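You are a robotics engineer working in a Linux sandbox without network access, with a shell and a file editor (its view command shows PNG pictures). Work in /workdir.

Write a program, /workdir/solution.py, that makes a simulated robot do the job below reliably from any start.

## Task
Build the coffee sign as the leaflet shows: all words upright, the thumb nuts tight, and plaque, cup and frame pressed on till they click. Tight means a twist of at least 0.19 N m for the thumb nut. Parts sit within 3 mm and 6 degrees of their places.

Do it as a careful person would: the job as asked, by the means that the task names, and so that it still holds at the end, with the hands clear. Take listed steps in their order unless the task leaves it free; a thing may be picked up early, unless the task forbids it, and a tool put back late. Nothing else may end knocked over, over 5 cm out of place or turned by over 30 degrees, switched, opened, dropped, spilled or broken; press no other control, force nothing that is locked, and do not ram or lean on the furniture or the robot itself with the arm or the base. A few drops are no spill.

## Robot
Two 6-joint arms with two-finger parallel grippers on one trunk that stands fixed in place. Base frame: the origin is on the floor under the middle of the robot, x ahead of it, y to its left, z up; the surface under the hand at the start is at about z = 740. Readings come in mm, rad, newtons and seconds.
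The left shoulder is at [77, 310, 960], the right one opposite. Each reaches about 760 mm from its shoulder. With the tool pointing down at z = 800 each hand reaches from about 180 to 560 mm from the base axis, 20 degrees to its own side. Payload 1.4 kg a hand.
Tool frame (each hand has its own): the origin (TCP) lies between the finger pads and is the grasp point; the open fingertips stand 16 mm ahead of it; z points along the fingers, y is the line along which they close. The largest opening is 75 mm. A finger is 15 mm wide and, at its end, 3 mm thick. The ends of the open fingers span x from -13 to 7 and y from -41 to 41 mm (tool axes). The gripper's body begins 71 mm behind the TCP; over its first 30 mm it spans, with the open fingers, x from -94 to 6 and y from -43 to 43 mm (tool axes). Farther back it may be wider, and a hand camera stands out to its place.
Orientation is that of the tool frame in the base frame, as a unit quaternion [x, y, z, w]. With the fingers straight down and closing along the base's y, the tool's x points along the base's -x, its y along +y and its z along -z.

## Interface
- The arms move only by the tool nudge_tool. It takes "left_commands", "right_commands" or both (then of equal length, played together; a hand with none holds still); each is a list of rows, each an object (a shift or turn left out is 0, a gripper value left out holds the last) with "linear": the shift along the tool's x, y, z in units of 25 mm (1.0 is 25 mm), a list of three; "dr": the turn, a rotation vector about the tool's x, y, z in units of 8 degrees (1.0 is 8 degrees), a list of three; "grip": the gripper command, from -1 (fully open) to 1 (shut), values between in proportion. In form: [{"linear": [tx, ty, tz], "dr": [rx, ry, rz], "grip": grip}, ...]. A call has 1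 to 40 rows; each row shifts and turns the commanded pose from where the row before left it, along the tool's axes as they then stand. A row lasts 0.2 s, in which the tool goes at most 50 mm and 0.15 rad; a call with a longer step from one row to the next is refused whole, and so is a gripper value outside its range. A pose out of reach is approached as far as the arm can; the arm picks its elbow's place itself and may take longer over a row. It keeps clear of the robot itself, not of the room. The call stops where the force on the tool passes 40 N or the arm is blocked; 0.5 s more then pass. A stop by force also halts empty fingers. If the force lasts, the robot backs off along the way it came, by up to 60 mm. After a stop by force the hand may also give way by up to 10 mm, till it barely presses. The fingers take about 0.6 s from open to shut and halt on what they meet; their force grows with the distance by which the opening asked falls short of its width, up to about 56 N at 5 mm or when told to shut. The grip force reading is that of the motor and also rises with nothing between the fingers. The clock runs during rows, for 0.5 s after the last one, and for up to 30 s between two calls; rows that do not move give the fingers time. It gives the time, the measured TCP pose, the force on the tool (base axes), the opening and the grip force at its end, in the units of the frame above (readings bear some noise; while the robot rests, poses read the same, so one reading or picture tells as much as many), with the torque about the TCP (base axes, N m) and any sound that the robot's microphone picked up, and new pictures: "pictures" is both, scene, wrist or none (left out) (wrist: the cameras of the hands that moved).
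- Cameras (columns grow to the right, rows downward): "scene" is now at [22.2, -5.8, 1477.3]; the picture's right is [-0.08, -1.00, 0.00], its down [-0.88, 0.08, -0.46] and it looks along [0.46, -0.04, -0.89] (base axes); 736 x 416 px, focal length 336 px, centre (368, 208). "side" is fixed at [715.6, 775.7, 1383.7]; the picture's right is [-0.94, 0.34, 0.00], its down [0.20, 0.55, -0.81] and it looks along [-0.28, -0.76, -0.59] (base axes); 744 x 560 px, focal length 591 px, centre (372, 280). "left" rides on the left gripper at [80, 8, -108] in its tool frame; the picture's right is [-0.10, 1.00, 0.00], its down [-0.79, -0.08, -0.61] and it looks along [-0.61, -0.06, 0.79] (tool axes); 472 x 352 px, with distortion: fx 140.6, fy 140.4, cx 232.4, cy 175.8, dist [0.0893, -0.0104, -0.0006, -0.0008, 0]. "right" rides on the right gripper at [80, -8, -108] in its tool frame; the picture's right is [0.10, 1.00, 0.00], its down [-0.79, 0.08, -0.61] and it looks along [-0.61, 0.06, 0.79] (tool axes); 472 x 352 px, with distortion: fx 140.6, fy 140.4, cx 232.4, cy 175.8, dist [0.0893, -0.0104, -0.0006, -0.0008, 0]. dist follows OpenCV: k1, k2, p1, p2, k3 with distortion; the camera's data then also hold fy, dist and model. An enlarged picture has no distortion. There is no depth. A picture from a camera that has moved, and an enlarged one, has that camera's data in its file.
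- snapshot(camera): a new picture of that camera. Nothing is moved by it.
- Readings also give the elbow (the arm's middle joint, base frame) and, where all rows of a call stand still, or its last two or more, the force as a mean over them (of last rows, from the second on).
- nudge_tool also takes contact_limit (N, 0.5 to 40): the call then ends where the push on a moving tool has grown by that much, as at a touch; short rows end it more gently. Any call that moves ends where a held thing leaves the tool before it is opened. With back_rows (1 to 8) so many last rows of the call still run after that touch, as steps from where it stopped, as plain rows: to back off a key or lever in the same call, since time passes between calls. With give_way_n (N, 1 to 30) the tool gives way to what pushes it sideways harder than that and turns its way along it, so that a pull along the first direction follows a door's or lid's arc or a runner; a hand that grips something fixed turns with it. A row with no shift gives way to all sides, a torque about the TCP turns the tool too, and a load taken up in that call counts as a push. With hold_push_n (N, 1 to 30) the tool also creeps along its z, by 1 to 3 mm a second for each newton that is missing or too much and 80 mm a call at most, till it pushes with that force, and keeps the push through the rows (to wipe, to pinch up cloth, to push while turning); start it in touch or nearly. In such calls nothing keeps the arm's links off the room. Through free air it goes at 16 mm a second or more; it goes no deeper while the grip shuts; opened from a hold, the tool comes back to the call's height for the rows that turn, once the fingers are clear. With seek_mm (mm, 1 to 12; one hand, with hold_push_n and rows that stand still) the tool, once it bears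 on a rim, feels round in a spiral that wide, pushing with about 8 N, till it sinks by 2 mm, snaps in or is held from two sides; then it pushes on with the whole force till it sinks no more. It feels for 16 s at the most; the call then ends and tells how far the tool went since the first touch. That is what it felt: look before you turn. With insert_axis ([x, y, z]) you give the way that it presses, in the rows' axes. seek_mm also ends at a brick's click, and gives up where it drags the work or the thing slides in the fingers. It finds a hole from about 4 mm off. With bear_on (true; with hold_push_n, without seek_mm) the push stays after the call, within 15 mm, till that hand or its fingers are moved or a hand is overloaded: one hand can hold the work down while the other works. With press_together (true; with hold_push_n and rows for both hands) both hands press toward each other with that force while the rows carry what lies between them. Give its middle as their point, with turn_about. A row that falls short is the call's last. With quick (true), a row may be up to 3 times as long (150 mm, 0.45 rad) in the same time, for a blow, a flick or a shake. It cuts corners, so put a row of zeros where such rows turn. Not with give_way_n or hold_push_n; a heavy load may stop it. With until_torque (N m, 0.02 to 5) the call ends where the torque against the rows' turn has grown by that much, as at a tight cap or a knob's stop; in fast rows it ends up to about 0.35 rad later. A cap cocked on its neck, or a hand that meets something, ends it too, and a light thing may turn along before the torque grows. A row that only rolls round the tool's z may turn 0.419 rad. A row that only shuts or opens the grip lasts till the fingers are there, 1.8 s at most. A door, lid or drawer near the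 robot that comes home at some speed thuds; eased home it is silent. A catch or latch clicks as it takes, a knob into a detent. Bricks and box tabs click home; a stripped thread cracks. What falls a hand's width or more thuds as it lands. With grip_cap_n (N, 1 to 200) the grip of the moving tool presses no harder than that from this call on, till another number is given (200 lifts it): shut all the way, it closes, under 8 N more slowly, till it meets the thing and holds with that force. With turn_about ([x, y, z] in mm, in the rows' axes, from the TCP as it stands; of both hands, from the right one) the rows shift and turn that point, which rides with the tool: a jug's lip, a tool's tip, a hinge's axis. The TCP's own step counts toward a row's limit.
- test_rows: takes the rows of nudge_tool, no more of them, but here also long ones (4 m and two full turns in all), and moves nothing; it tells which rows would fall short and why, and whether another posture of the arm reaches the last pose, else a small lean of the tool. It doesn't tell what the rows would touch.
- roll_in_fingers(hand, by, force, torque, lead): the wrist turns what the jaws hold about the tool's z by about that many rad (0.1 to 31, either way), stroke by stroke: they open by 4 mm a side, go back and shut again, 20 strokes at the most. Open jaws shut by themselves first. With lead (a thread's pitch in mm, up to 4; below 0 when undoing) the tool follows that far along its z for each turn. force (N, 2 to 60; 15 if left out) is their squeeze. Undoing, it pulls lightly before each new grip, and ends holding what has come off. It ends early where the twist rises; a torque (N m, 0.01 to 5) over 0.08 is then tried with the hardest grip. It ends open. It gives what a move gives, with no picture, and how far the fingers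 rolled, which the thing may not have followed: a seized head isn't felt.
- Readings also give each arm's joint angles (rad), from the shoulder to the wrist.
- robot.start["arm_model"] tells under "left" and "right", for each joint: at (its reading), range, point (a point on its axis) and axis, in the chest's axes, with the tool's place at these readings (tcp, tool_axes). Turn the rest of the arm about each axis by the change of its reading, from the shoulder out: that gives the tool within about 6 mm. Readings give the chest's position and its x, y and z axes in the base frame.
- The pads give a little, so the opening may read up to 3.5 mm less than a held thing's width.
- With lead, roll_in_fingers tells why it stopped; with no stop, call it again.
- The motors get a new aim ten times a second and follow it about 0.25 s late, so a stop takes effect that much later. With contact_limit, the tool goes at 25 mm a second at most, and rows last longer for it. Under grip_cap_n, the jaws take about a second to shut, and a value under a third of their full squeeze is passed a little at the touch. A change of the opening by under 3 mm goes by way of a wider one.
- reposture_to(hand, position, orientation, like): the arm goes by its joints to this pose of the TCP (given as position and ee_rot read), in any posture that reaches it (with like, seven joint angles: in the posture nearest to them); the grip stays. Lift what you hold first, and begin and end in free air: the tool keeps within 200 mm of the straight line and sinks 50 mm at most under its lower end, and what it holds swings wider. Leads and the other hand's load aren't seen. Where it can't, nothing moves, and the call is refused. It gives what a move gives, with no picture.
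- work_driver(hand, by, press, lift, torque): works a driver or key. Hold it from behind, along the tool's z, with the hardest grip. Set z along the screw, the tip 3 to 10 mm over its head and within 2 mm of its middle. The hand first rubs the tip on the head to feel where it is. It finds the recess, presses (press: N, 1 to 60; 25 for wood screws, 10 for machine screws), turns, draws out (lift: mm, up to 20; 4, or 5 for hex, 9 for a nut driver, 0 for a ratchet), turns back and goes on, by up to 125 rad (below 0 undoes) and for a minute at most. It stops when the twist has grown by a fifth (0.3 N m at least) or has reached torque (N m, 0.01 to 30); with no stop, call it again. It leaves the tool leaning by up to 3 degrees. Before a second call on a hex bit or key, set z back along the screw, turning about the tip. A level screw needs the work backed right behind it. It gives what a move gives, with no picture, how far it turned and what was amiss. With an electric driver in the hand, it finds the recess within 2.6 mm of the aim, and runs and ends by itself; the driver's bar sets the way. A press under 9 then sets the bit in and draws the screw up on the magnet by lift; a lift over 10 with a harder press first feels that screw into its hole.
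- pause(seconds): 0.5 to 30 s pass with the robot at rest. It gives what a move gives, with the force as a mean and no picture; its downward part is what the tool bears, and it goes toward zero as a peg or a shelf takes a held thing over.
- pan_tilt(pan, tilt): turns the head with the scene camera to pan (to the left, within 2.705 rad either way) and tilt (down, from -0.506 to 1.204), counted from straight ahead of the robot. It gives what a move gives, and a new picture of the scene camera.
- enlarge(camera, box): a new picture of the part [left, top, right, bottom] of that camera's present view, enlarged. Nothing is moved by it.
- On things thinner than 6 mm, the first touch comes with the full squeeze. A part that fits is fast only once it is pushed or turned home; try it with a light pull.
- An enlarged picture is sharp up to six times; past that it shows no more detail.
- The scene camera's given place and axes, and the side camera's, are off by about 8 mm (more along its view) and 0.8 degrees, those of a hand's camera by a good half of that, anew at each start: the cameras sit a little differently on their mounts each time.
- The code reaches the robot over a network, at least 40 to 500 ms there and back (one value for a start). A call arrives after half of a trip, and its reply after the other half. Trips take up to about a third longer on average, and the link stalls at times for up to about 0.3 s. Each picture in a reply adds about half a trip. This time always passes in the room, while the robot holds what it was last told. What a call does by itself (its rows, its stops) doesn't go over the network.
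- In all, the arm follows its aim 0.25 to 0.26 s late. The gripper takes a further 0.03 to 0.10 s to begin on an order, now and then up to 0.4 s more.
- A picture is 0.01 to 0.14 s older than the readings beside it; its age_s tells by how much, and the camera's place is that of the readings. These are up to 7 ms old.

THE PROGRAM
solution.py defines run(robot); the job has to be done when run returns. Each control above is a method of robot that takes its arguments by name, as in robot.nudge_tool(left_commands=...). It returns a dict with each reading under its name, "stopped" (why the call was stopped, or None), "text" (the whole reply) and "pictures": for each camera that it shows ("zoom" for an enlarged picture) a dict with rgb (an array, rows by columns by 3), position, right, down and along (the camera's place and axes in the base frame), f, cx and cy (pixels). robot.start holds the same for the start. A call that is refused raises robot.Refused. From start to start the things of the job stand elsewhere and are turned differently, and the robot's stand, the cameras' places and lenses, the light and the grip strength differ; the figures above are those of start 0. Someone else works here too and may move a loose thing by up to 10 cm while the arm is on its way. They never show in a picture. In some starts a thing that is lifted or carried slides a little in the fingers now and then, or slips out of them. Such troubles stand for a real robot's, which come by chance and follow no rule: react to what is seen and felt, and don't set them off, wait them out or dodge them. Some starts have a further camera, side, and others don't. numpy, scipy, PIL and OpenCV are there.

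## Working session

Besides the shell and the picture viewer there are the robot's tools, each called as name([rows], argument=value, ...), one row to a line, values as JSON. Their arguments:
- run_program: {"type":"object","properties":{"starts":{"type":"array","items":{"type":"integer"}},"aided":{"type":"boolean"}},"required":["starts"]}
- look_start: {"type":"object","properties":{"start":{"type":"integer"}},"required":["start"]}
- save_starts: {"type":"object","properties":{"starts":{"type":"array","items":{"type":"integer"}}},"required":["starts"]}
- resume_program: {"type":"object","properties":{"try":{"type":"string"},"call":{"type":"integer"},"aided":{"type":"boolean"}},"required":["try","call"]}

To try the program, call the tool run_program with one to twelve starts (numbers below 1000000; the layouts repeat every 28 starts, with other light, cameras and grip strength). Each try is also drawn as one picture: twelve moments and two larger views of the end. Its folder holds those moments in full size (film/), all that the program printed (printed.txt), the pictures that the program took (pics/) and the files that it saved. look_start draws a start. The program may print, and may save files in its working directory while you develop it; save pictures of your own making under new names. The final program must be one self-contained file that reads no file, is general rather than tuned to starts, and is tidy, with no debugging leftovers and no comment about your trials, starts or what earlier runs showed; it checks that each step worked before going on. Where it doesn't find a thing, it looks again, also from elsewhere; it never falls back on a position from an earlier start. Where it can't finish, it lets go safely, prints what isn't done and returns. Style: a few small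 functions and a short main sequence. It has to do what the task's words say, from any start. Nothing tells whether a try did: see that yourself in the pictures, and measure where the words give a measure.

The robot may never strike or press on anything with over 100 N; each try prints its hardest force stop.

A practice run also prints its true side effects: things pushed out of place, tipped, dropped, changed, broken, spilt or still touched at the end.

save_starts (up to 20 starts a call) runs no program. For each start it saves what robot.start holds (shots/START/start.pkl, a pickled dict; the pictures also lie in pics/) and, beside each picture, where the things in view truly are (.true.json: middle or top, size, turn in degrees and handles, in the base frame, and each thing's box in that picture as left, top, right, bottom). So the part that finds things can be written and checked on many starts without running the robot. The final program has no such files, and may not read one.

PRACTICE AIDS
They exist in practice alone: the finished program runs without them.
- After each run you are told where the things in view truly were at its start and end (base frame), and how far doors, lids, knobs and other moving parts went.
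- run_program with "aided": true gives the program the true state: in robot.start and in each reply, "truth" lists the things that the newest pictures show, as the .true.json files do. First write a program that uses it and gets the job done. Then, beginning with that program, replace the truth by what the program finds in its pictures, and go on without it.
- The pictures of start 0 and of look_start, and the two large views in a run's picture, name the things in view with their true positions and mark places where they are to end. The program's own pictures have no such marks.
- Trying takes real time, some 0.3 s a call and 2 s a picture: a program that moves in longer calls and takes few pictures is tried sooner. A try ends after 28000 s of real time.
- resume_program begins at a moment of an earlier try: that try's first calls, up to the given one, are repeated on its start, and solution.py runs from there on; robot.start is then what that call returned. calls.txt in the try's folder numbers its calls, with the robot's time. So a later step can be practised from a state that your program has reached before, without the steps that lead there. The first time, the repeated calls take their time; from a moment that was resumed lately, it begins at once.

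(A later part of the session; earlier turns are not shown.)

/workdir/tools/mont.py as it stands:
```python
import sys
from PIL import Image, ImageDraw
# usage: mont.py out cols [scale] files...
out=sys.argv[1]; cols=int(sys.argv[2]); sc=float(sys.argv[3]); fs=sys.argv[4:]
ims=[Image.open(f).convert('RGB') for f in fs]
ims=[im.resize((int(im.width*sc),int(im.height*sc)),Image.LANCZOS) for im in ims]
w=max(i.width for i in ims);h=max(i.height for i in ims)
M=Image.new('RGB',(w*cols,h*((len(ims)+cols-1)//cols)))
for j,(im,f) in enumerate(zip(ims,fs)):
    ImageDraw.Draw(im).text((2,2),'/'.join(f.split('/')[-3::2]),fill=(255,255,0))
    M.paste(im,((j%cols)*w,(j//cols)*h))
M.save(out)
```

run_program(starts=[56,66,68,75,73,58,59,60,61,69,72,81])

```text
start 56: the program ran to its end; ended at 1294 s after 585 calls; force stops 17, the hardest at 40 N; side effects: cs nut2 on the floor; picture: runs/027_start56/film.png
truly, at the start (base frame, mm): sign board middle [504.0, -41.0, 758.0], turned -84.0 degrees; letter tag middle [472.0, 178.0, 745.0], turned 100.0 degrees; letter tag middle [477.0, 365.0, 745.0], turned -151.0 degrees; letter tag middle [508.0, 260.0, 745.0], turned -89.0 degrees; long frame rail middle [471.0, -235.0, 747.0], turned 2.0 degrees; short frame rail middle [437.0, -382.0, 747.0], turned -93.0 degrees; long frame rail middle [476.0, -451.0, 747.0], turned -177.0 degrees; short frame rail middle [589.0, -343.0, 747.0], turned -90.0 degrees; word plaque middle [314.0, 98.0, 747.0], turned 99.0 degrees; cup ornament middle [301.0, -159.0, 747.0], turned -76.0 degrees; thumb nut middle [373.0, 140.0, 747.0], turned -177.0 degrees; thumb nut middle [394.0, 359.0, 747.0], turned 174.0 degrees; thumb nut middle [714.0, 333.0, 747.0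], turned -5.0 degrees; partition wall middle [381.0, -543.0, 783.0], turned -90.0 degrees; end wall middle [436.0, -543.0, 787.0], turned -90.0 degrees
truly, at the end (base frame, mm): sign board middle [441.0, -32.0, 758.0], turned -82.0 degrees; letter tag middle [449.0, 47.0, 759.0], turned -82.0 degrees; letter tag middle [460.0, -30.0, 759.0], turned -82.0 degrees; letter tag middle [471.0, -107.0, 759.0], turned -82.0 degrees; long frame rail middle [471.0, -235.0, 747.0], turned 2.0 degrees; short frame rail middle [437.0, -382.0, 747.0], turned -93.0 degrees; long frame rail middle [476.0, -451.0, 747.0], turned -177.0 degrees; short frame rail middle [589.0, -343.0, 747.0], turned -90.0 degrees; word plaque middle [378.0, 251.0, 747.0], turned 67.0 degrees; cup ornament middle [301.0, -159.0, 747.0], turned -76.0 degrees; thumb nut middle [487.0, 53.0, 772.0], turned -168.0 degrees; thumb nut middle [289.0, -11.0, 747.0], turned 16.0 degrees; thumb nut middle [874.0, 14.0, 7.0], turned 24.0 degrees; partition wall middle [381.0, -543.0, 783.0], turned -90.0 degrees; porch railing middle [381.0, -657.0, 767.0], turned -90.0 degrees; end wall middle [436.0, -543.0, 787.0], turned -90.0 degrees
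Mishap: the CO nut is not where it should be.
Mishap: the FF nut does not go on its pins.
Mishap: the left arm was stopped on its way.
Mishap: the left arm was stopped on its way.
Mishap: the left arm was stopped on its way.
Mishap: the left arm was stopped on its way.
Mishap: the left arm was stopped on its way.
Not done: FF nut, EE nut, cup, plaque, upper rail, lower rail, left rail, right rail.

start 66: the program ran to its end; ended at 2971 s after 1461 calls; force stops 0; side effects: cs short0 on the floor; picture: runs/027_start66/film.png
truly, at the start (base frame, mm): sign board middle [557.0, 72.0, 758.0], turned -93.0 degrees; letter tag middle [554.0, 268.0, 745.0], turned -95.0 degrees; letter tag middle [704.0, 435.0, 745.0], turned 156.0 degrees; letter tag middle [550.0, 358.0, 745.0], turned -106.0 degrees; long frame rail middle [535.0, -114.0, 747.0], turned 8.0 degrees; short frame rail middle [334.0, -52.0, 747.0], turned -17.0 degrees; long frame rail middle [503.0, -189.0, 747.0], turned 6.0 degrees; short frame rail middle [535.0, -340.0, 747.0], turned 99.0 degrees; word plaque middle [410.0, 264.0, 747.0], turned 178.0 degrees; cup ornament middle [470.0, -243.0, 747.0], turned -179.0 degrees; thumb nut middle [341.0, 488.0, 747.0], turned -24.0 degrees; thumb nut middle [366.0, 94.0, 747.0], turned -68.0 degrees; thumb nut middle [417.0, 336.0, 747.0], turned 23.0 degrees; partition wall middle [431.0, -443.0, 783.0], turned -90.0 degrees; end wall middle [486.0, -443.0, 787.0], turned -90.0 degrees
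truly, at the end (base frame, mm): sign board middle [447.0, 68.0, 758.0], turned -112.0 degrees; letter tag middle [494.0, 133.0, 759.0], turned -112.0 degrees; letter tag middle [465.0, 61.0, 759.0], turned -112.0 degrees; letter tag middle [436.0, -11.0, 759.0], turned -112.0 degrees; long frame rail middle [362.0, 103.0, 761.0], turned 68.0 degrees; short frame rail middle [147.0, 747.0, 7.0], turned -16.0 degrees; long frame rail middle [533.0, 34.0, 761.0], turned 68.0 degrees; short frame rail middle [535.0, -340.0, 747.0], turned 99.0 degrees; word plaque middle [402.0, 121.0, 761.0], turned -112.0 degrees; cup ornament middle [359.0, 16.0, 761.0], turned -112.0 degrees; thumb nut middle [500.0, 47.0, 772.0], turned 71.0 degrees; thumb nut middle [471.0, -26.0, 772.0], turned 132.0 degrees; thumb nut middle [529.0, 119.0, 772.0], turned 17.0 degrees; partition wall middle [431.0, -443.0, 783.0], turned -90.0 degrees; porch railing middle [431.0, -557.0, 767.0], turned -90.0 degrees; model bed middle [381.0, -675.0, 758.0], turned -95.0 degrees
Mishap: the left rail does not go on its pins.
Mishap: the left rail is not where it should be.
Mishap: the left rail is not where it should be.
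Mishap: no hand can get at the left rail.
Mishap: the left rail is not where it should be.
Not done: left rail, right rail.

start 68: the program ran to its end; ended at 2957 s after 1284 calls; force stops 0; side effects: none; picture: runs/027_start68/film.png
truly, at the start (base frame, mm): sign board middle [528.0, -32.0, 758.0], turned -78.0 degrees; letter tag middle [558.0, 188.0, 745.0], turned -68.0 degrees; letter tag middle [601.0, 348.0, 745.0], turned -179.0 degrees; letter tag middle [417.0, 323.0, 745.0], turned 19.0 degrees; long frame rail middle [588.0, -403.0, 747.0], turned -177.0 degrees; short frame rail middle [419.0, -295.0, 747.0], turned -83.0 degrees; long frame rail middle [479.0, -244.0, 747.0], turned 0.0 degrees; short frame rail middle [623.0, -324.0, 747.0], turned -104.0 degrees; word plaque middle [349.0, 74.0, 747.0], turned 107.0 degrees; cup ornament middle [323.0, 174.0, 747.0], turned 167.0 degrees; thumb nut middle [407.0, 234.0, 747.0], turned 177.0 degrees; thumb nut middle [478.0, 443.0, 747.0], turned 43.0 degrees; thumb nut middle [416.0, 179.0, 747.0], turned 18.0 degrees; partition wall middle [431.0, -493.0, 783.0], turned -90.0 degrees; end wall middle [486.0, -493.0, 787.0], turned -90.0 degrees; porch railing middle [431.0, -607.0, 767.0], turned -90.0 degrees
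truly, at the end (base frame, mm): sign board middle [458.0, -36.0, 758.0], turned -84.0 degrees; letter tag middle [468.0, 43.0, 759.0], turned -84.0 degrees; letter tag middle [477.0, -34.0, 759.0], turned -83.0 degrees; letter tag middle [486.0, -112.0, 759.0], turned -84.0 degrees; long frame rail middle [550.0, -26.0, 761.0], turned 96.0 degrees; short frame rail middle [472.0, -168.0, 761.0], turned -84.0 degrees; long frame rail middle [366.0, -47.0, 761.0], turned 96.0 degrees; short frame rail middle [443.0, 95.0, 761.0], turned -84.0 degrees; word plaque middle [393.0, -11.0, 761.0], turned -84.0 degrees; cup ornament middle [405.0, -124.0, 761.0], turned -84.0 degrees; thumb nut middle [514.0, -30.0, 772.0], turned 43.0 degrees; thumb nut middle [506.0, 47.0, 772.0], turned -50.0 degrees; thumb nut middle [523.0, -108.0, 772.0], turned -78.0 degrees; partition wall middle [431.0, -493.0, 783.0], turned -90.0 degrees; porch railing middle [431.0, -607.0, 767.0], turned -90.0 degrees; end wall middle [486.0, -493.0, 787.0], turned -90.0 degrees
The sign is built.

start 75: the program ran to its end; ended at 3920 s after 1598 calls; force stops 0; side effects: none; picture: runs/027_start75/film.png
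truly, at the start (base frame, mm): sign board middle [556.0, 50.0, 758.0], turned -94.0 degrees; letter tag middle [565.0, 257.0, 745.0], turned 93.0 degrees; letter tag middle [534.0, 408.0, 745.0], turned -55.0 degrees; letter tag middle [654.0, 366.0, 745.0], turned 162.0 degrees; long frame rail middle [515.0, -131.0, 747.0], turned 2.0 degrees; short frame rail middle [423.0, -232.0, 747.0], turned -91.0 degrees; long frame rail middle [550.0, -187.0, 747.0], turned -5.0 degrees; short frame rail middle [524.0, -293.0, 747.0], turned 78.0 degrees; word plaque middle [367.0, 216.0, 747.0], turned -126.0 degrees; cup ornament middle [395.0, 2.0, 747.0], turned 119.0 degrees; thumb nut middle [436.0, 394.0, 747.0], turned 1.0 degrees; thumb nut middle [452.0, 247.0, 747.0], turned -46.0 degrees; thumb nut middle [632.0, 463.0, 747.0], turned -100.0 degrees; partition wall middle [431.0, -443.0, 783.0], turned -90.0 degrees; end wall middle [486.0, -443.0, 787.0], turned -90.0 degrees
truly, at the end (base frame, mm): sign board middle [456.0, 37.0, 758.0], turned -101.0 degrees; letter tag middle [489.0, 110.0, 759.0], turned -101.0 degrees; letter tag middle [474.0, 34.0, 759.0], turned -101.0 degrees; letter tag middle [460.0, -43.0, 759.0], turned -101.0 degrees; long frame rail middle [547.0, 20.0, 761.0], turned 79.0 degrees; short frame rail middle [431.0, -93.0, 761.0], turned -101.0 degrees; long frame rail middle [365.0, 55.0, 761.0], turned 79.0 degrees; short frame rail middle [481.0, 167.0, 761.0], turned -101.0 degrees; word plaque middle [401.0, 80.0, 761.0], turned -101.0 degrees; cup ornament middle [379.0, -30.0, 761.0], turned -101.0 degrees; thumb nut middle [527.0, 103.0, 772.0], turned 23.0 degrees; thumb nut middle [512.0, 26.0, 772.0], turned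 -37.0 degrees; thumb nut middle [497.0, -50.0, 772.0], turned -68.0 degrees; partition wall middle [431.0, -443.0, 783.0], turned -90.0 degrees; porch railing middle [431.0, -557.0, 767.0], turned -90.0 degrees; model bed middle [381.0, -675.0, 758.0], turned -95.0 degrees
Mishap: the plaque slipped out of the fingers.
Mishap: the plaque slipped out of the fingers.
Mishap: the EE nut slipped out of the fingers.
Mishap: the fingers missed the EE nut.
The sign is built.

start 73: the program ran to its end; ended at 2698 s after 1246 calls; force stops 0; side effects: none; picture: runs/027_start73/film.png
truly, at the start (base frame, mm): sign board middle [548.0, -87.0, 758.0], turned -97.0 degrees; letter tag middle [545.0, 111.0, 745.0], turned -86.0 degrees; letter tag middle [693.0, 278.0, 745.0], turned 128.0 degrees; letter tag middle [543.0, 231.0, 745.0], turned -109.0 degrees; long frame rail middle [488.0, -272.0, 747.0], turned -1.0 degrees; short frame rail middle [412.0, -401.0, 747.0], turned 79.0 degrees; long frame rail middle [524.0, -330.0, 747.0], turned 0.0 degrees; short frame rail middle [708.0, -440.0, 747.0], turned 84.0 degrees; word plaque middle [360.0, 198.0, 747.0], turned -107.0 degrees; cup ornament middle [363.0, -135.0, 747.0], turned -88.0 degrees; thumb nut middle [372.0, 303.0, 747.0], turned -20.0 degrees; thumb nut middle [387.0, -52.0, 747.0], turned 118.0 degrees; thumb nut middle [433.0, 118.0, 747.0], turned 29.0 degrees
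truly, at the end (base frame, mm): sign board middle [449.0, -80.0, 758.0], turned -93.0 degrees; letter tag middle [474.0, -4.0, 759.0], turned -94.0 degrees; letter tag middle [469.0, -81.0, 759.0], turned -94.0 degrees; letter tag middle [464.0, -159.0, 759.0], turned -94.0 degrees; long frame rail middle [357.0, -75.0, 761.0], turned 86.0 degrees; short frame rail middle [441.0, -212.0, 761.0], turned 86.0 degrees; long frame rail middle [542.0, -86.0, 761.0], turned 86.0 degrees; short frame rail middle [457.0, 52.0, 761.0], turned -94.0 degrees; word plaque middle [389.0, -44.0, 761.0], turned -94.0 degrees; cup ornament middle [382.0, -157.0, 761.0], turned -93.0 degrees; thumb nut middle [506.0, -84.0, 772.0], turned -176.0 degrees; thumb nut middle [511.0, -6.0, 772.0], turned -1.0 degrees; thumb nut middle [502.0, -161.0, 772.0], turned -90.0 degrees; partition wall middle [431.0, -593.0, 783.0], turned -90.0 degrees; end wall middle [486.0, -593.0, 787.0], turned -90.0 degrees; porch railing middle [431.0, -707.0, 767.0], turned -90.0 degrees
Mishap: the FF tag slipped out of the fingers.
Mishap: the FF tag slipped out of the fingers.
The sign is built.

start 58: the program ran to its end; ended at 2469 s after 1174 calls; force stops 0; side effects: none; picture: runs/027_start58/film.png
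truly, at the start (base frame, mm): sign board middle [534.0, -1.0, 758.0], turned -89.0 degrees; letter tag middle [535.0, 211.0, 745.0], turned -75.0 degrees; letter tag middle [657.0, 428.0, 745.0], turned -61.0 degrees; letter tag middle [577.0, 296.0, 745.0], turned -91.0 degrees; long frame rail middle [576.0, -185.0, 747.0], turned 3.0 degrees; short frame rail middle [607.0, -342.0, 747.0], turned 73.0 degrees; long frame rail middle [560.0, -262.0, 747.0], turned -5.0 degrees; short frame rail middle [422.0, -349.0, 747.0], turned -108.0 degrees; word plaque middle [355.0, 144.0, 747.0], turned -106.0 degrees; cup ornament middle [386.0, -166.0, 747.0], turned 136.0 degrees; thumb nut middle [369.0, 295.0, 747.0], turned 90.0 degrees; thumb nut middle [421.0, 228.0, 747.0], turned -23.0 degrees; thumb nut middle [346.0, 373.0, 747.0], turned 66.0 degrees; partition wall middle [431.0, -493.0, 783.0], turned -90.0 degrees; end wall middle [486.0, -493.0, 787.0], turned -90.0 degrees
truly, at the end (base frame, mm): sign board middle [447.0, -5.0, 758.0], turned -85.0 degrees; letter tag middle [458.0, 74.0, 759.0], turned -85.0 degrees; letter tag middle [466.0, -4.0, 759.0], turned -85.0 degrees; letter tag middle [473.0, -81.0, 759.0], turned -85.0 degrees; long frame rail middle [539.0, 3.0, 761.0], turned 95.0 degrees; short frame rail middle [434.0, 127.0, 761.0], turned 95.0 degrees; long frame rail middle [355.0, -14.0, 761.0], turned 95.0 degrees; short frame rail middle [459.0, -137.0, 761.0], turned -85.0 degrees; word plaque middle [382.0, 21.0, 761.0], turned -85.0 degrees; cup ornament middle [392.0, -92.0, 761.0], turned -85.0 degrees; thumb nut middle [511.0, -78.0, 772.0], turned 107.0 degrees; thumb nut middle [496.0, 78.0, 772.0], turned 97.0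 degrees; thumb nut middle [503.0, 0.0, 772.0], turned -50.0 degrees; partition wall middle [431.0, -493.0, 783.0], turned -90.0 degrees; porch railing middle [431.0, -607.0, 767.0], turned -90.0 degrees; end wall middle [486.0, -493.0, 787.0], turned -90.0 degrees
The sign is built.

start 59: the program ran to its end; ended at 2449 s after 1133 calls; force stops 0; side effects: none; picture: runs/027_start59/film.png
truly, at the start (base frame, mm): sign board middle [561.0, -63.0, 758.0], turned -98.0 degrees; letter tag middle [422.0, 199.0, 745.0], turned -118.0 degrees; letter tag middle [548.0, 302.0, 745.0], turned -87.0 degrees; letter tag middle [558.0, 149.0, 745.0], turned -74.0 degrees; long frame rail middle [525.0, -289.0, 747.0], turned -178.0 degrees; short frame rail middle [447.0, -434.0, 747.0], turned 75.0 degrees; long frame rail middle [511.0, -327.0, 747.0], turned -1.0 degrees; short frame rail middle [656.0, -391.0, 747.0], turned 95.0 degrees; word plaque middle [361.0, -59.0, 747.0], turned 42.0 degrees; cup ornament middle [395.0, 77.0, 747.0], turned -65.0 degrees; thumb nut middle [337.0, 27.0, 747.0], turned -6.0 degrees; thumb nut middle [690.0, 199.0, 747.0], turned 0.0 degrees; thumb nut middle [428.0, 299.0, 747.0], turned -137.0 degrees
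truly, at the end (base frame, mm): sign board middle [441.0, -62.0, 758.0], turned -95.0 degrees; letter tag middle [467.0, 13.0, 759.0], turned -95.0 degrees; letter tag middle [460.0, -64.0, 759.0], turned -95.0 degrees; letter tag middle [453.0, -142.0, 759.0], turned -95.0 degrees; long frame rail middle [533.0, -70.0, 761.0], turned -95.0 degrees; short frame rail middle [453.0, 70.0, 761.0], turned 85.0 degrees; long frame rail middle [349.0, -54.0, 761.0], turned 85.0 degrees; short frame rail middle [430.0, -194.0, 761.0], turned 85.0 degrees; word plaque middle [382.0, -25.0, 761.0], turned -95.0 degrees; cup ornament middle [372.0, -138.0, 761.0], turned -95.0 degrees; thumb nut middle [491.0, -145.0, 772.0], turned 146.0 degrees; thumb nut middle [498.0, -67.0, 772.0], turned 26.0 degrees; thumb nut middle [505.0, 10.0, 772.0], turned -9.0 degrees; partition wall middle [431.0, -593.0, 783.0], turned -90.0 degrees; end wall middle [486.0, -593.0, 787.0], turned -90.0 degrees; porch railing middle [431.0, -707.0, 767.0], turned -90.0 degrees
The sign is built.

start 60: the program ran to its end; ended at 2522 s after 1329 calls; force stops 0; side effects: none; picture: runs/027_start60/film.png
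truly, at the start (base frame, mm): sign board middle [488.0, 8.0, 758.0], turned -91.0 degrees; letter tag middle [337.0, 392.0, 745.0], turned 100.0 degrees; letter tag middle [511.0, 399.0, 745.0], turned 62.0 degrees; letter tag middle [488.0, 233.0, 745.0], turned 118.0 degrees; long frame rail middle [418.0, -168.0, 747.0], turned -1.0 degrees; short frame rail middle [505.0, -314.0, 747.0], turned 110.0 degrees; long frame rail middle [431.0, -224.0, 747.0], turned -4.0 degrees; short frame rail middle [505.0, -397.0, 747.0], turned -93.0 degrees; word plaque middle [299.0, 41.0, 747.0], turned -69.0 degrees; cup ornament middle [231.0, -104.0, 747.0], turned 2.0 degrees; thumb nut middle [288.0, -96.0, 747.0], turned -135.0 degrees; thumb nut middle [247.0, 306.0, 747.0], turned -106.0 degrees; thumb nut middle [306.0, 195.0, 747.0], turned 172.0 degrees; partition wall middle [331.0, -493.0, 783.0], turned -90.0 degrees; end wall middle [386.0, -493.0, 787.0], turned -90.0 degrees; leaflet middle [729.0, -91.0, 873.0], turned -96.0 degrees
truly, at the end (base frame, mm): sign board middle [478.0, 3.0, 758.0], turned -82.0 degrees; letter tag middle [487.0, 82.0, 759.0], turned -82.0 degrees; letter tag middle [497.0, 5.0, 759.0], turned -83.0 degrees; letter tag middle [507.0, -72.0, 759.0], turned -82.0 degrees; long frame rail middle [569.0, 15.0, 761.0], turned -82.0 degrees; short frame rail middle [460.0, 134.0, 761.0], turned -82.0 degrees; long frame rail middle [386.0, -10.0, 761.0], turned 98.0 degrees; short frame rail middle [495.0, -129.0, 761.0], turned -83.0 degrees; word plaque middle [412.0, 26.0, 761.0], turned -82.0 degrees; cup ornament middle [427.0, -86.0, 761.0], turned -82.0 degrees; thumb nut middle [545.0, -67.0, 772.0], turned 45.0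 degrees; thumb nut middle [524.0, 88.0, 772.0], turned -79.0 degrees; thumb nut middle [534.0, 10.0, 772.0], turned 130.0 degrees; partition wall middle [331.0, -493.0, 783.0], turned -90.0 degrees; porch railing middle [331.0, -607.0, 767.0], turned -90.0 degrees; end wall middle [386.0, -493.0, 787.0], turned -90.0 degrees
The sign is built.

start 61: the program ran to its end; ended at 2667 s after 1186 calls; force stops 0; side effects: none; picture: runs/027_start61/film.png
truly, at the start (base frame, mm): sign board middle [543.0, -41.0, 758.0], turned -87.0 degrees; letter tag middle [582.0, 160.0, 745.0], turned -102.0 degrees; letter tag middle [582.0, 366.0, 745.0], turned 20.0 degrees; letter tag middle [580.0, 260.0, 745.0], turned -87.0 degrees; long frame rail middle [489.0, -233.0, 747.0], turned 3.0 degrees; short frame rail middle [494.0, -318.0, 747.0], turned -81.0 degrees; long frame rail middle [525.0, -272.0, 747.0], turned 0.0 degrees; short frame rail middle [665.0, -394.0, 747.0], turned 52.0 degrees; word plaque middle [354.0, 84.0, 747.0], turned 45.0 degrees; cup ornament middle [446.0, -389.0, 747.0], turned -101.0 degrees; thumb nut middle [393.0, 215.0, 747.0], turned 43.0 degrees; thumb nut middle [464.0, 290.0, 747.0], turned 166.0 degrees; thumb nut middle [444.0, 227.0, 747.0], turned -140.0 degrees; partition wall middle [431.0, -543.0, 783.0], turned -90.0 degrees; end wall middle [486.0, -543.0, 787.0], turned -90.0 degrees; porch railing middle [431.0, -657.0, 767.0], turned -90.0 degrees
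truly, at the end (base frame, mm): sign board middle [454.0, -43.0, 758.0], turned -90.0 degrees; letter tag middle [473.0, 35.0, 759.0], turned -90.0 degrees; letter tag middle [472.0, -43.0, 759.0], turned -90.0 degrees; letter tag middle [473.0, -121.0, 759.0], turned -90.0 degrees; long frame rail middle [361.0, -43.0, 761.0], turned 90.0 degrees; short frame rail middle [454.0, -175.0, 761.0], turned -90.0 degrees; long frame rail middle [546.0, -43.0, 761.0], turned 90.0 degrees; short frame rail middle [453.0, 90.0, 761.0], turned 90.0 degrees; word plaque middle [392.0, -11.0, 761.0], turned -90.0 degrees; cup ornament middle [391.0, -124.0, 761.0], turned -90.0 degrees; thumb nut middle [511.0, -121.0, 772.0], turned -159.0 degrees; thumb nut middle [510.0, 35.0, 772.0], turned 4.0 degrees; thumb nut middle [511.0, -43.0, 772.0], turned -141.0 degrees; partition wall middle [431.0, -543.0, 783.0], turned -90.0 degrees; porch railing middle [431.0, -657.0, 767.0], turned -90.0 degrees; end wall middle [486.0, -543.0, 787.0], turned -90.0 degrees
Mishap: the fingers missed the EE nut.
The sign is built.

start 69: the program ran to its end; ended at 2817 s after 1404 calls; force stops 0; side effects: none; picture: runs/027_start69/film.png
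truly, at the start (base frame, mm): sign board middle [520.0, -71.0, 758.0], turned -94.0 degrees; letter tag middle [513.0, 125.0, 745.0], turned -93.0 degrees; letter tag middle [426.0, 326.0, 745.0], turned 118.0 degrees; letter tag middle [502.0, 217.0, 745.0], turned -87.0 degrees; long frame rail middle [427.0, -256.0, 747.0], turned 3.0 degrees; short frame rail middle [495.0, -382.0, 747.0], turned -93.0 degrees; long frame rail middle [500.0, -316.0, 747.0], turned 4.0 degrees; short frame rail middle [378.0, -454.0, 747.0], turned -64.0 degrees; word plaque middle [301.0, 101.0, 747.0], turned 97.0 degrees; cup ornament middle [343.0, -68.0, 747.0], turned 14.0 degrees; thumb nut middle [407.0, 162.0, 747.0], turned 86.0 degrees; thumb nut middle [339.0, -209.0, 747.0], turned 145.0 degrees; thumb nut middle [388.0, 210.0, 747.0], turned 14.0 degrees
truly, at the end (base frame, mm): sign board middle [430.0, -71.0, 758.0], turned -92.0 degrees; letter tag middle [452.0, 6.0, 759.0], turned -92.0 degrees; letter tag middle [449.0, -72.0, 759.0], turned -92.0 degrees; letter tag middle [447.0, -150.0, 759.0], turned -92.0 degrees; long frame rail middle [523.0, -74.0, 761.0], turned 88.0 degrees; short frame rail middle [434.0, 62.0, 761.0], turned -92.0 degrees; long frame rail middle [338.0, -68.0, 761.0], turned 88.0 degrees; short frame rail middle [427.0, -203.0, 761.0], turned -92.0 degrees; word plaque middle [369.0, -37.0, 761.0], turned -92.0 degrees; cup ornament middle [366.0, -150.0, 761.0], turned -92.0 degrees; thumb nut middle [487.0, -73.0, 772.0], turned -29.0 degrees; thumb nut middle [485.0, -151.0, 772.0], turned 4.0 degrees; thumb nut middle [490.0, 5.0, 772.0], turned 33.0 degrees; partition wall middle [381.0, -593.0, 783.0], turned -90.0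 degrees; end wall middle [436.0, -593.0, 787.0], turned -90.0 degrees; porch railing middle [381.0, -707.0, 767.0], turned -90.0 degrees
The sign is built.

start 72: the program ran to its end; ended at 2922 s after 1256 calls; force stops 0; side effects: none; picture: runs/027_start72/film.png
truly, at the start (base frame, mm): sign board middle [501.0, -129.0, 758.0], turned -94.0 degrees; letter tag middle [431.0, 84.0, 745.0], turned -90.0 degrees; letter tag middle [653.0, 202.0, 745.0], turned 116.0 degrees; letter tag middle [520.0, 199.0, 745.0], turned 91.0 degrees; long frame rail middle [442.0, -334.0, 747.0], turned -1.0 degrees; short frame rail middle [473.0, -426.0, 747.0], turned -89.0 degrees; long frame rail middle [496.0, -381.0, 747.0], turned -2.0 degrees; short frame rail middle [469.0, -526.0, 747.0], turned 97.0 degrees; word plaque middle [329.0, -40.0, 747.0], turned -121.0 degrees; cup ornament middle [321.0, -430.0, 747.0], turned -180.0 degrees; thumb nut middle [302.0, 104.0, 747.0], turned -64.0 degrees; thumb nut middle [344.0, -142.0, 747.0], turned -64.0 degrees; thumb nut middle [454.0, 265.0, 747.0], turned 33.0 degrees
truly, at the end (base frame, mm): sign board middle [434.0, -126.0, 758.0], turned -91.0 degrees; letter tag middle [455.0, -49.0, 759.0], turned -91.0 degrees; letter tag middle [454.0, -127.0, 759.0], turned -91.0 degrees; letter tag middle [452.0, -205.0, 759.0], turned -92.0 degrees; long frame rail middle [342.0, -124.0, 761.0], turned 89.0 degrees; short frame rail middle [431.0, -259.0, 761.0], turned -92.0 degrees; long frame rail middle [527.0, -129.0, 761.0], turned 89.0 degrees; short frame rail middle [437.0, 6.0, 761.0], turned 88.0 degrees; word plaque middle [373.0, -93.0, 761.0], turned -92.0 degrees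; cup ornament middle [370.0, -206.0, 761.0], turned -92.0 degrees; thumb nut middle [491.0, -128.0, 772.0], turned 31.0 degrees; thumb nut middle [489.0, -206.0, 772.0], turned 95.0 degrees; thumb nut middle [493.0, -50.0, 772.0], turned -132.0 degrees; partition wall middle [381.0, -643.0, 783.0], turned -90.0 degrees; end wall middle [436.0, -643.0, 787.0], turned -90.0 degrees; porch railing middle [381.0, -757.0, 767.0], turned -90.0 degrees
The sign is built.

start 81: the program ran to its end; ended at 3015 s after 1302 calls; force stops 0; side effects: cs long0 on the floor; picture: runs/027_start81/film.png
truly, at the start (base frame, mm): sign board middle [556.0, -123.0, 758.0], turned -89.0 degrees; letter tag middle [640.0, 114.0, 745.0], turned -64.0 degrees; letter tag middle [567.0, 313.0, 745.0], turned 7.0 degrees; letter tag middle [494.0, 163.0, 745.0], turned -102.0 degrees; long frame rail middle [564.0, -507.0, 747.0], turned -1.0 degrees; short frame rail middle [655.0, -413.0, 747.0], turned -82.0 degrees; long frame rail middle [482.0, -299.0, 747.0], turned -5.0 degrees; short frame rail middle [470.0, -398.0, 747.0], turned 104.0 degrees; word plaque middle [389.0, 35.0, 747.0], turned 83.0 degrees; cup ornament middle [353.0, -83.0, 747.0], turned 90.0 degrees; thumb nut middle [354.0, 342.0, 747.0], turned 26.0 degrees; thumb nut middle [340.0, 232.0, 747.0], turned -38.0 degrees; thumb nut middle [425.0, 338.0, 747.0], turned 83.0 degrees; partition wall middle [431.0, -593.0, 783.0], turned -90.0 degrees
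truly, at the end (base frame, mm): sign board middle [447.0, -118.0, 758.0], turned -86.0 degrees; letter tag middle [460.0, -39.0, 759.0], turned -86.0 degrees; letter tag middle [466.0, -117.0, 759.0], turned -86.0 degrees; letter tag middle [472.0, -194.0, 759.0], turned -86.0 degrees; long frame rail middle [-417.0, -1303.0, 7.0], turned 129.0 degrees; short frame rail middle [655.0, -413.0, 747.0], turned -82.0 degrees; long frame rail middle [539.0, -111.0, 761.0], turned 94.0 degrees; short frame rail middle [470.0, -398.0, 747.0], turned 104.0 degrees; word plaque middle [383.0, -90.0, 761.0], turned -86.0 degrees; cup ornament middle [391.0, -203.0, 761.0], turned -86.0 degrees; thumb nut middle [498.0, -36.0, 772.0], turned -54.0 degrees; thumb nut middle [510.0, -191.0, 772.0], turned -171.0 degrees; thumb nut middle [504.0, -113.0, 772.0], turned -112.0 degrees; partition wall middle [431.0, -593.0, 783.0], turned -90.0 degrees; end wall middle [490.0, -593.0, 788.0], turned -90.0 degrees; porch railing middle [431.0, -707.0, 767.0], turned -90.0 degrees
Mishap: the fingers missed the EE tag.
Mishap: the lower rail does not go on its pins.
Mishap: no hand can get at the lower rail.
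Mishap: the lower rail is not where it should be.
Mishap: no hand can get at the lower rail.
Mishap: the fingers missed the lower rail.
Not done: lower rail, left rail, right rail.
```

```bash
cd /workdir; cp -r src bak/src_027; for r in 66 81; do echo == $r; tools/lg 027_start$r poor | grep -B46 -m1 "does not go on" | grep -v look | cut -c1-100 | tail -22;  tools/lg 027_start$r poor look "in hand" "find [BTPCN]" head| grep -A16 -m1 "does not go on" | cut -c1-130; done
```

```text
== 66
 in hand [-0.14 -0. 0.03 0.08 -0.19 0.02]
 miss [-0.34 -1.45 -0.02 -0.24 0.26 0.31]
 in hand [-0.16 -0.05 0.11 0.05 -0.21 0.04]
 miss [0.21 0.55 0.33 -0.09 -0.03 -0.09]
 in hand [-0.17 -0.01 0.06 0.08 -0.17 0.03]
 miss [-0.35 -0.47 0.85 0.01 0.03 0.13]
 in hand [-0.12 -0. 0.03 0.06 -0.23 0.02]
 miss [-0.28 -0.68 -0.51 0.01 -0.01 0.12]
 in hand [-0.09 -0.05 0.15 0.05 -0.19 0.05]
 miss [0.54 0.24 -0.68 -0.02 0.06 -0.03]
 pushed 20.51 -0.3 [2.4 -0.1 16. ] [-0.15 0.91 -10.13]
 in hand [-0.55 0.02 -0.47 0.05 3.24 0. ]
 depth [-0.34 -0.06 9.43 -0.07 -3.1 -0.1 ] 14.03
 in hand [-0.07 0.01 0.13 0.14 -0.13 -0.01]
 in hand [-0.18 -0.03 0.17 0.1 0.06 0.04]
 miss [0.62 -0.76 0.7 -0.03 -0.12 0.25]
 in hand [-0.13 -0.03 0.29 0.11 0.08 0.03]
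 miss [-0.05 -0.14 -0.03 -0.21 0.01 0.11]
 pushed 20.51 0.6 [2.8 -1. 18.7] [-1.76 0.24 -9.6 ]
 in hand [-0.47 -0.02 -0.02 0.08 2.86 0.06]
 depth [1.45 0.52 9.91 -0.19 -2.89 0.03] 14.21
MISHAP the left rail does not go on its pins
MISHAP the left rail does not go on its pins
 find SHORT_RAIL 2 [(0.82, 532.0, -344.0, 8.0)]
put left rail [464. 336. -90.]
 pushed 9.0 0.4 [-0.6 0.3 0.3] [-2.3 -1.2 -5.3]
 heard: thud
 find SHORT_RAIL 2 [(0.84, 531.0, -344.0, 8.0)]
 find SHORT_RAIL 1 []
 find SHORT_RAIL 1 []
 find SHORT_RAIL 1 [(0.77, 525.0, -38.0, 68.0), (0.5, 837.0, -167.0, 152.0)]
fetch left rail 1006.18 0.18 2005.18
reach left rail right [524.5 -37.91 67.85] [96.53 -1. ] 0.0
MISHAP the left rail is not where it should be
 find SHORT_RAIL 2 [(0.84, 531.0, -344.0, 8.0)]
 find SHORT_RAIL 1 []
 find SHORT_RAIL 1 []
 find SHORT_RAIL 1 [(0.74, 526.0, -38.0, 66.0), (0.5, 838.0, -168.0, 152.0)]
fetch left rail 1006.18 0.17 2005.17
== 81
 pushed 9.45 0.9 [-3. -0.6 17.1] [0.31 -0.45 -5.44]
 in hand [0.11 0.07 -0.31 -0.12 0.25 0.15]
 depth [-1.22 0.87 6.4 0.04 -0.08 -0.25] 6.6
 in hand [0.68 0.04 -0.76 -0.14 0.29 0.16]
 in hand [1.02 0.09 -0.6 -0.04 0.22 0.12]
 miss [-0.19 0.14 -0.49 0.14 -0.01 0.07]
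 pushed 9.45 1.7 [-2.2 0.1 19.4] [-0.15 -1.01 -5.45]
 in hand [0.03 0.08 -0.35 -0.1 0.37 0.13]
 depth [-1.1 0.5 6.4 0.02 -0.03 -0. ] 6.47
 in hand [-0.11 0.05 -0.44 -0.11 0.48 0.14]
 in hand [-0.34 0.06 -0.11 -0.15 0.48 0.18]
 miss [-0.48 0.17 0.91 0.04 0.04 -0.08]
 pushed 9.45 1.6 [-3.4 -2.9 16. ] [-0.6 -0.67 -5.76]
 in hand [-1.14 0.14 0.15 -0.12 0.15 0.16]
 depth [-0.91 0.05 5.96 0.1 0.27 -0.27] 6.65
 in hand [-0.92 0.06 -0.12 -0.1 0.54 0.17]
 in hand [-0.77 0.08 0.02 -0.03 0.55 0.15]
 miss [-0.07 -0.09 -0.75 0.06 -0.06 -0.1 ]
 pushed 9.45 1.8 [-1.6 -0.5 18.4] [-0.41 -1.25 -5.7 ]
 in hand [-1.53 0.08 0.14 -0.06 0.77 0.16]
 depth [-0.63 0.29 6.12 0.35 -0.08 -0.18] 6.34
MISHAP the lower rail does not go on its pins
MISHAP the lower rail does not go on its pins
 find LONG_RAIL 1 [(0.48, 417.0, -416.0, 14.0)]
 find SHORT_RAIL 2 [(0.78, 471.0, -403.0, 14.0), (0.7, 656.0, -420.0, 7.0), (0.53, 645.0, -407.0, 7.0)]
put lower rail [496. -304. 180.]
 pushed 9.0 7.3 [2. -2.1 9.4] [-0.8 1.5 -1.4]
 heard: thud, thud, thud
 find LONG_RAIL 1 []
 find SHORT_RAIL 2 [(0.77, 470.0, -403.0, 14.0), (0.7, 655.0, -420.0, 7.0), (0.54, 645.0, -407.0, 7.0)]
 find LONG_RAIL 1 []
 find LONG_RAIL 1 []
 find LONG_RAIL 1 [(0.58, 560.0, -168.0, 94.0)]
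fetch lower rail 1005.56 4.92 1014.15
MISHAP no hand can get at the lower rail
 find LONG_RAIL 1 []
 find SHORT_RAIL 2 [(0.77, 471.0, -403.0, 14.0), (0.7, 656.0, -420.0, 7.0), (0.49, 645.0, -406.0, 7.0)]
 find LONG_RAIL 1 []
 find LONG_RAIL 1 []
```

```bash
cd /workdir && for r in 66 81 56; do echo == $r; tools/lg 027_start$r "find" head | grep -B3 -A12 -m1 "does not go on" | cut -c1-200; done
```

```text
== 66
 look left #172 [-0.27 -0.34 -0.15 -0.11 -0.07 0.09] left rail:0.95
 in hand [-0.47 -0.02 -0.02 0.08 2.86 0.06]
 depth [1.45 0.52 9.91 -0.19 -2.89 0.03] 14.21
MISHAP the left rail does not go on its pins
put left rail [464. 336. -90.]
 look left #174 [0. -0. -0. -0. 0. 0.] left rail:0.81 left rail:0.81
 in hand [0.15 -0.03 0.78 -0.02 -0.39 -0.02]
 pushed 9.0 0.4 [-0.6 0.3 0.3] [-2.3 -1.2 -5.3]
 heard: thud
 look left #178 [0.64 0.29 -0.01 0.25 -0.11 0.08] 
fetch left rail 1006.18 0.18 2005.18
reach left rail right [524.5 -37.91 67.85] [96.53 -1. ] 0.0
 poor #179 [0.33]
 look right #180 [0.03 0.39 1.44 0.39 -0.11 -0.02] left rail:0.37
MISHAP the left rail is not where it should be
 look left #184 [0.61 -0.03 -0.21 0.34 -0.07 0.08] 
== 81
 look right #166 [-0.52 -0.39 -0.17 -0. -0.05 -0.03] board:0.86 lower rail:0.92
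 in hand [-1.53 0.08 0.14 -0.06 0.77 0.16]
 depth [-0.63 0.29 6.12 0.35 -0.08 -0.18] 6.34
MISHAP the lower rail does not go on its pins
put lower rail [496. -304. 180.]
 look right #168 [0. -0. 0. 0. 0. -0.] lower rail:0.90 lower rail:0.90
 in hand [0.18 0.32 0.79 0.05 3.57 0.03]
 pushed 9.0 7.3 [2. -2.1 9.4] [-0.8 1.5 -1.4]
 heard: thud, thud, thud
 look left #172 [0.77 -0.1 0.5 0.11 -0.29 0.13] 
fetch lower rail 1005.56 4.92 1014.15
MISHAP no hand can get at the lower rail
 look left #176 [0.15 -0.03 0.46 -0.01 -0.29 -0.02] FF tag:0.59
fetch lower rail 10.8 7.46 52.81
 stopover 33.41
reach lower rail right [560.9 -174.12 93.66] [-91. 0.] 0.0
== 56
 look left #87 [-0.38 0.2 -0.36 0.01 0. -0.04] board:0.79 CO nut:0.59 FF nut:0.80
 in hand [1.07 0.11 -1.31 -0.03 -0.27 0.11]
 depth [0.86 -0.33 6.14 -0.22 -0.64 -0.08] 6.29
MISHAP the FF nut does not go on its pins
 ink [4.447277, 4.9856553]
put FF nut [608. 288. 0.]
 poor #89 [0.62]
 look left #90 [0. 0. 0. 0. 0. 0.] FF nut:0.60 FF nut:0.60
 in hand [0.02 -0.13 -0.05 -0.01 0.35 -0.02]
STOP stopped in row 11 (left hand): the force on the tool passed its limit at 40 N (the readings are from after the stop); the commanded pose is now the measured one
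STOP stopped in row 3 (left hand): the force on the tool passed its limit at 40 N (the readings are from after the stop); the commanded pose is now the measured one
STOP stopped in row 3 (left hand): the force on the tool passed its limit at 40 N (the readings are from after the stop); the commanded pose is now the measured one
STOP stopped in row 3 (left hand): the force on the tool passed its limit at 40 N (the readings are from after the stop); the commanded pose is now the measured one
STOP stopped in row 3 (left hand): the force on the tool passed its limit at 40 N (the readings are from after the stop); the commanded pose is now the measured one
STOP stopped in row 3 (left hand): the force on the tool passed its limit at 40 N (the readings are from after the stop); the commanded pose is now the measured one
STOP stopped in row 3 (left hand): the force on the tool passed its limit at 40 N (the readings are from after the stop); the commanded pose is now the measured one
```

```bash
cd /workdir && tools/lg 027_start56 "find" head poor look | sed -n '/fetch FF nut/,/does not go/p' | cut -c1-100 | grep -v "in hand"; cd runs; python3 ../tools/mont.py /tmp/m.png 2 0.75 027_start81/dbg/165a.jpg 027_start81/dbg/165b.jpg 027_start66/dbg/171a.jpg 027_start66/dbg/171b.jpg
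```

```text
fetch FF nut 3.1 0.21 12.39
 stopover 8.76
reach FF nut left [721.14 341.37 13.04] [-6.69 1.79] -44.0
 gripped 23.7 [-6. -0.2 1.2]
 miss [-3.06 2.35 1.03 0.26 0.01 0.27]
 miss [-0.27 -0.13 0.92 0.28 -0.2 -0.13]
 pushed 12.0 1.2 [-4. 5.6 8.8] [-0.51 -1.04 -5.4 ]
 depth [1.64 0.1 6.08 -0.06 -1.06 -0.15] 6.32
 miss [-1.71 2.77 2.31 0.39 0.2 0.32]
 miss [0.16 -0.29 -0.86 -0.04 -0.3 0.05]
 pushed 9.0 -0.1 [0.4 2. 6.8] [-0.26 -0.7 -3.92]
 depth [1.37 -0.04 6.08 -0.04 -1.03 -0.1 ] 6.31
 miss [-0.1 1.26 1.7 0.17 0.02 0.18]
 miss [-0.08 -0.23 -0.42 0.22 -0.32 0.07]
 pushed 9.0 1.4 [-0.5 3.4 8.1] [-0.91 -0.64 -4.29]
 depth [0.66 -0.45 6.18 -0.01 -0.79 -0.05] 6.36
 miss [-0.53 0.22 0.98 0.13 -0. -0.03]
 miss [-1.47 -0.64 -2.37 -0.16 0.5 -0.01]
 miss [0.09 0.31 0.62 -0.09 -0.17 0.05]
 pushed 9.0 1.3 [-1.7 1.5 6.5] [-1.21 -0.85 -4.78]
 depth [0.86 -0.33 6.14 -0.22 -0.64 -0.08] 6.29
MISHAP the FF nut does not go on its pins
```

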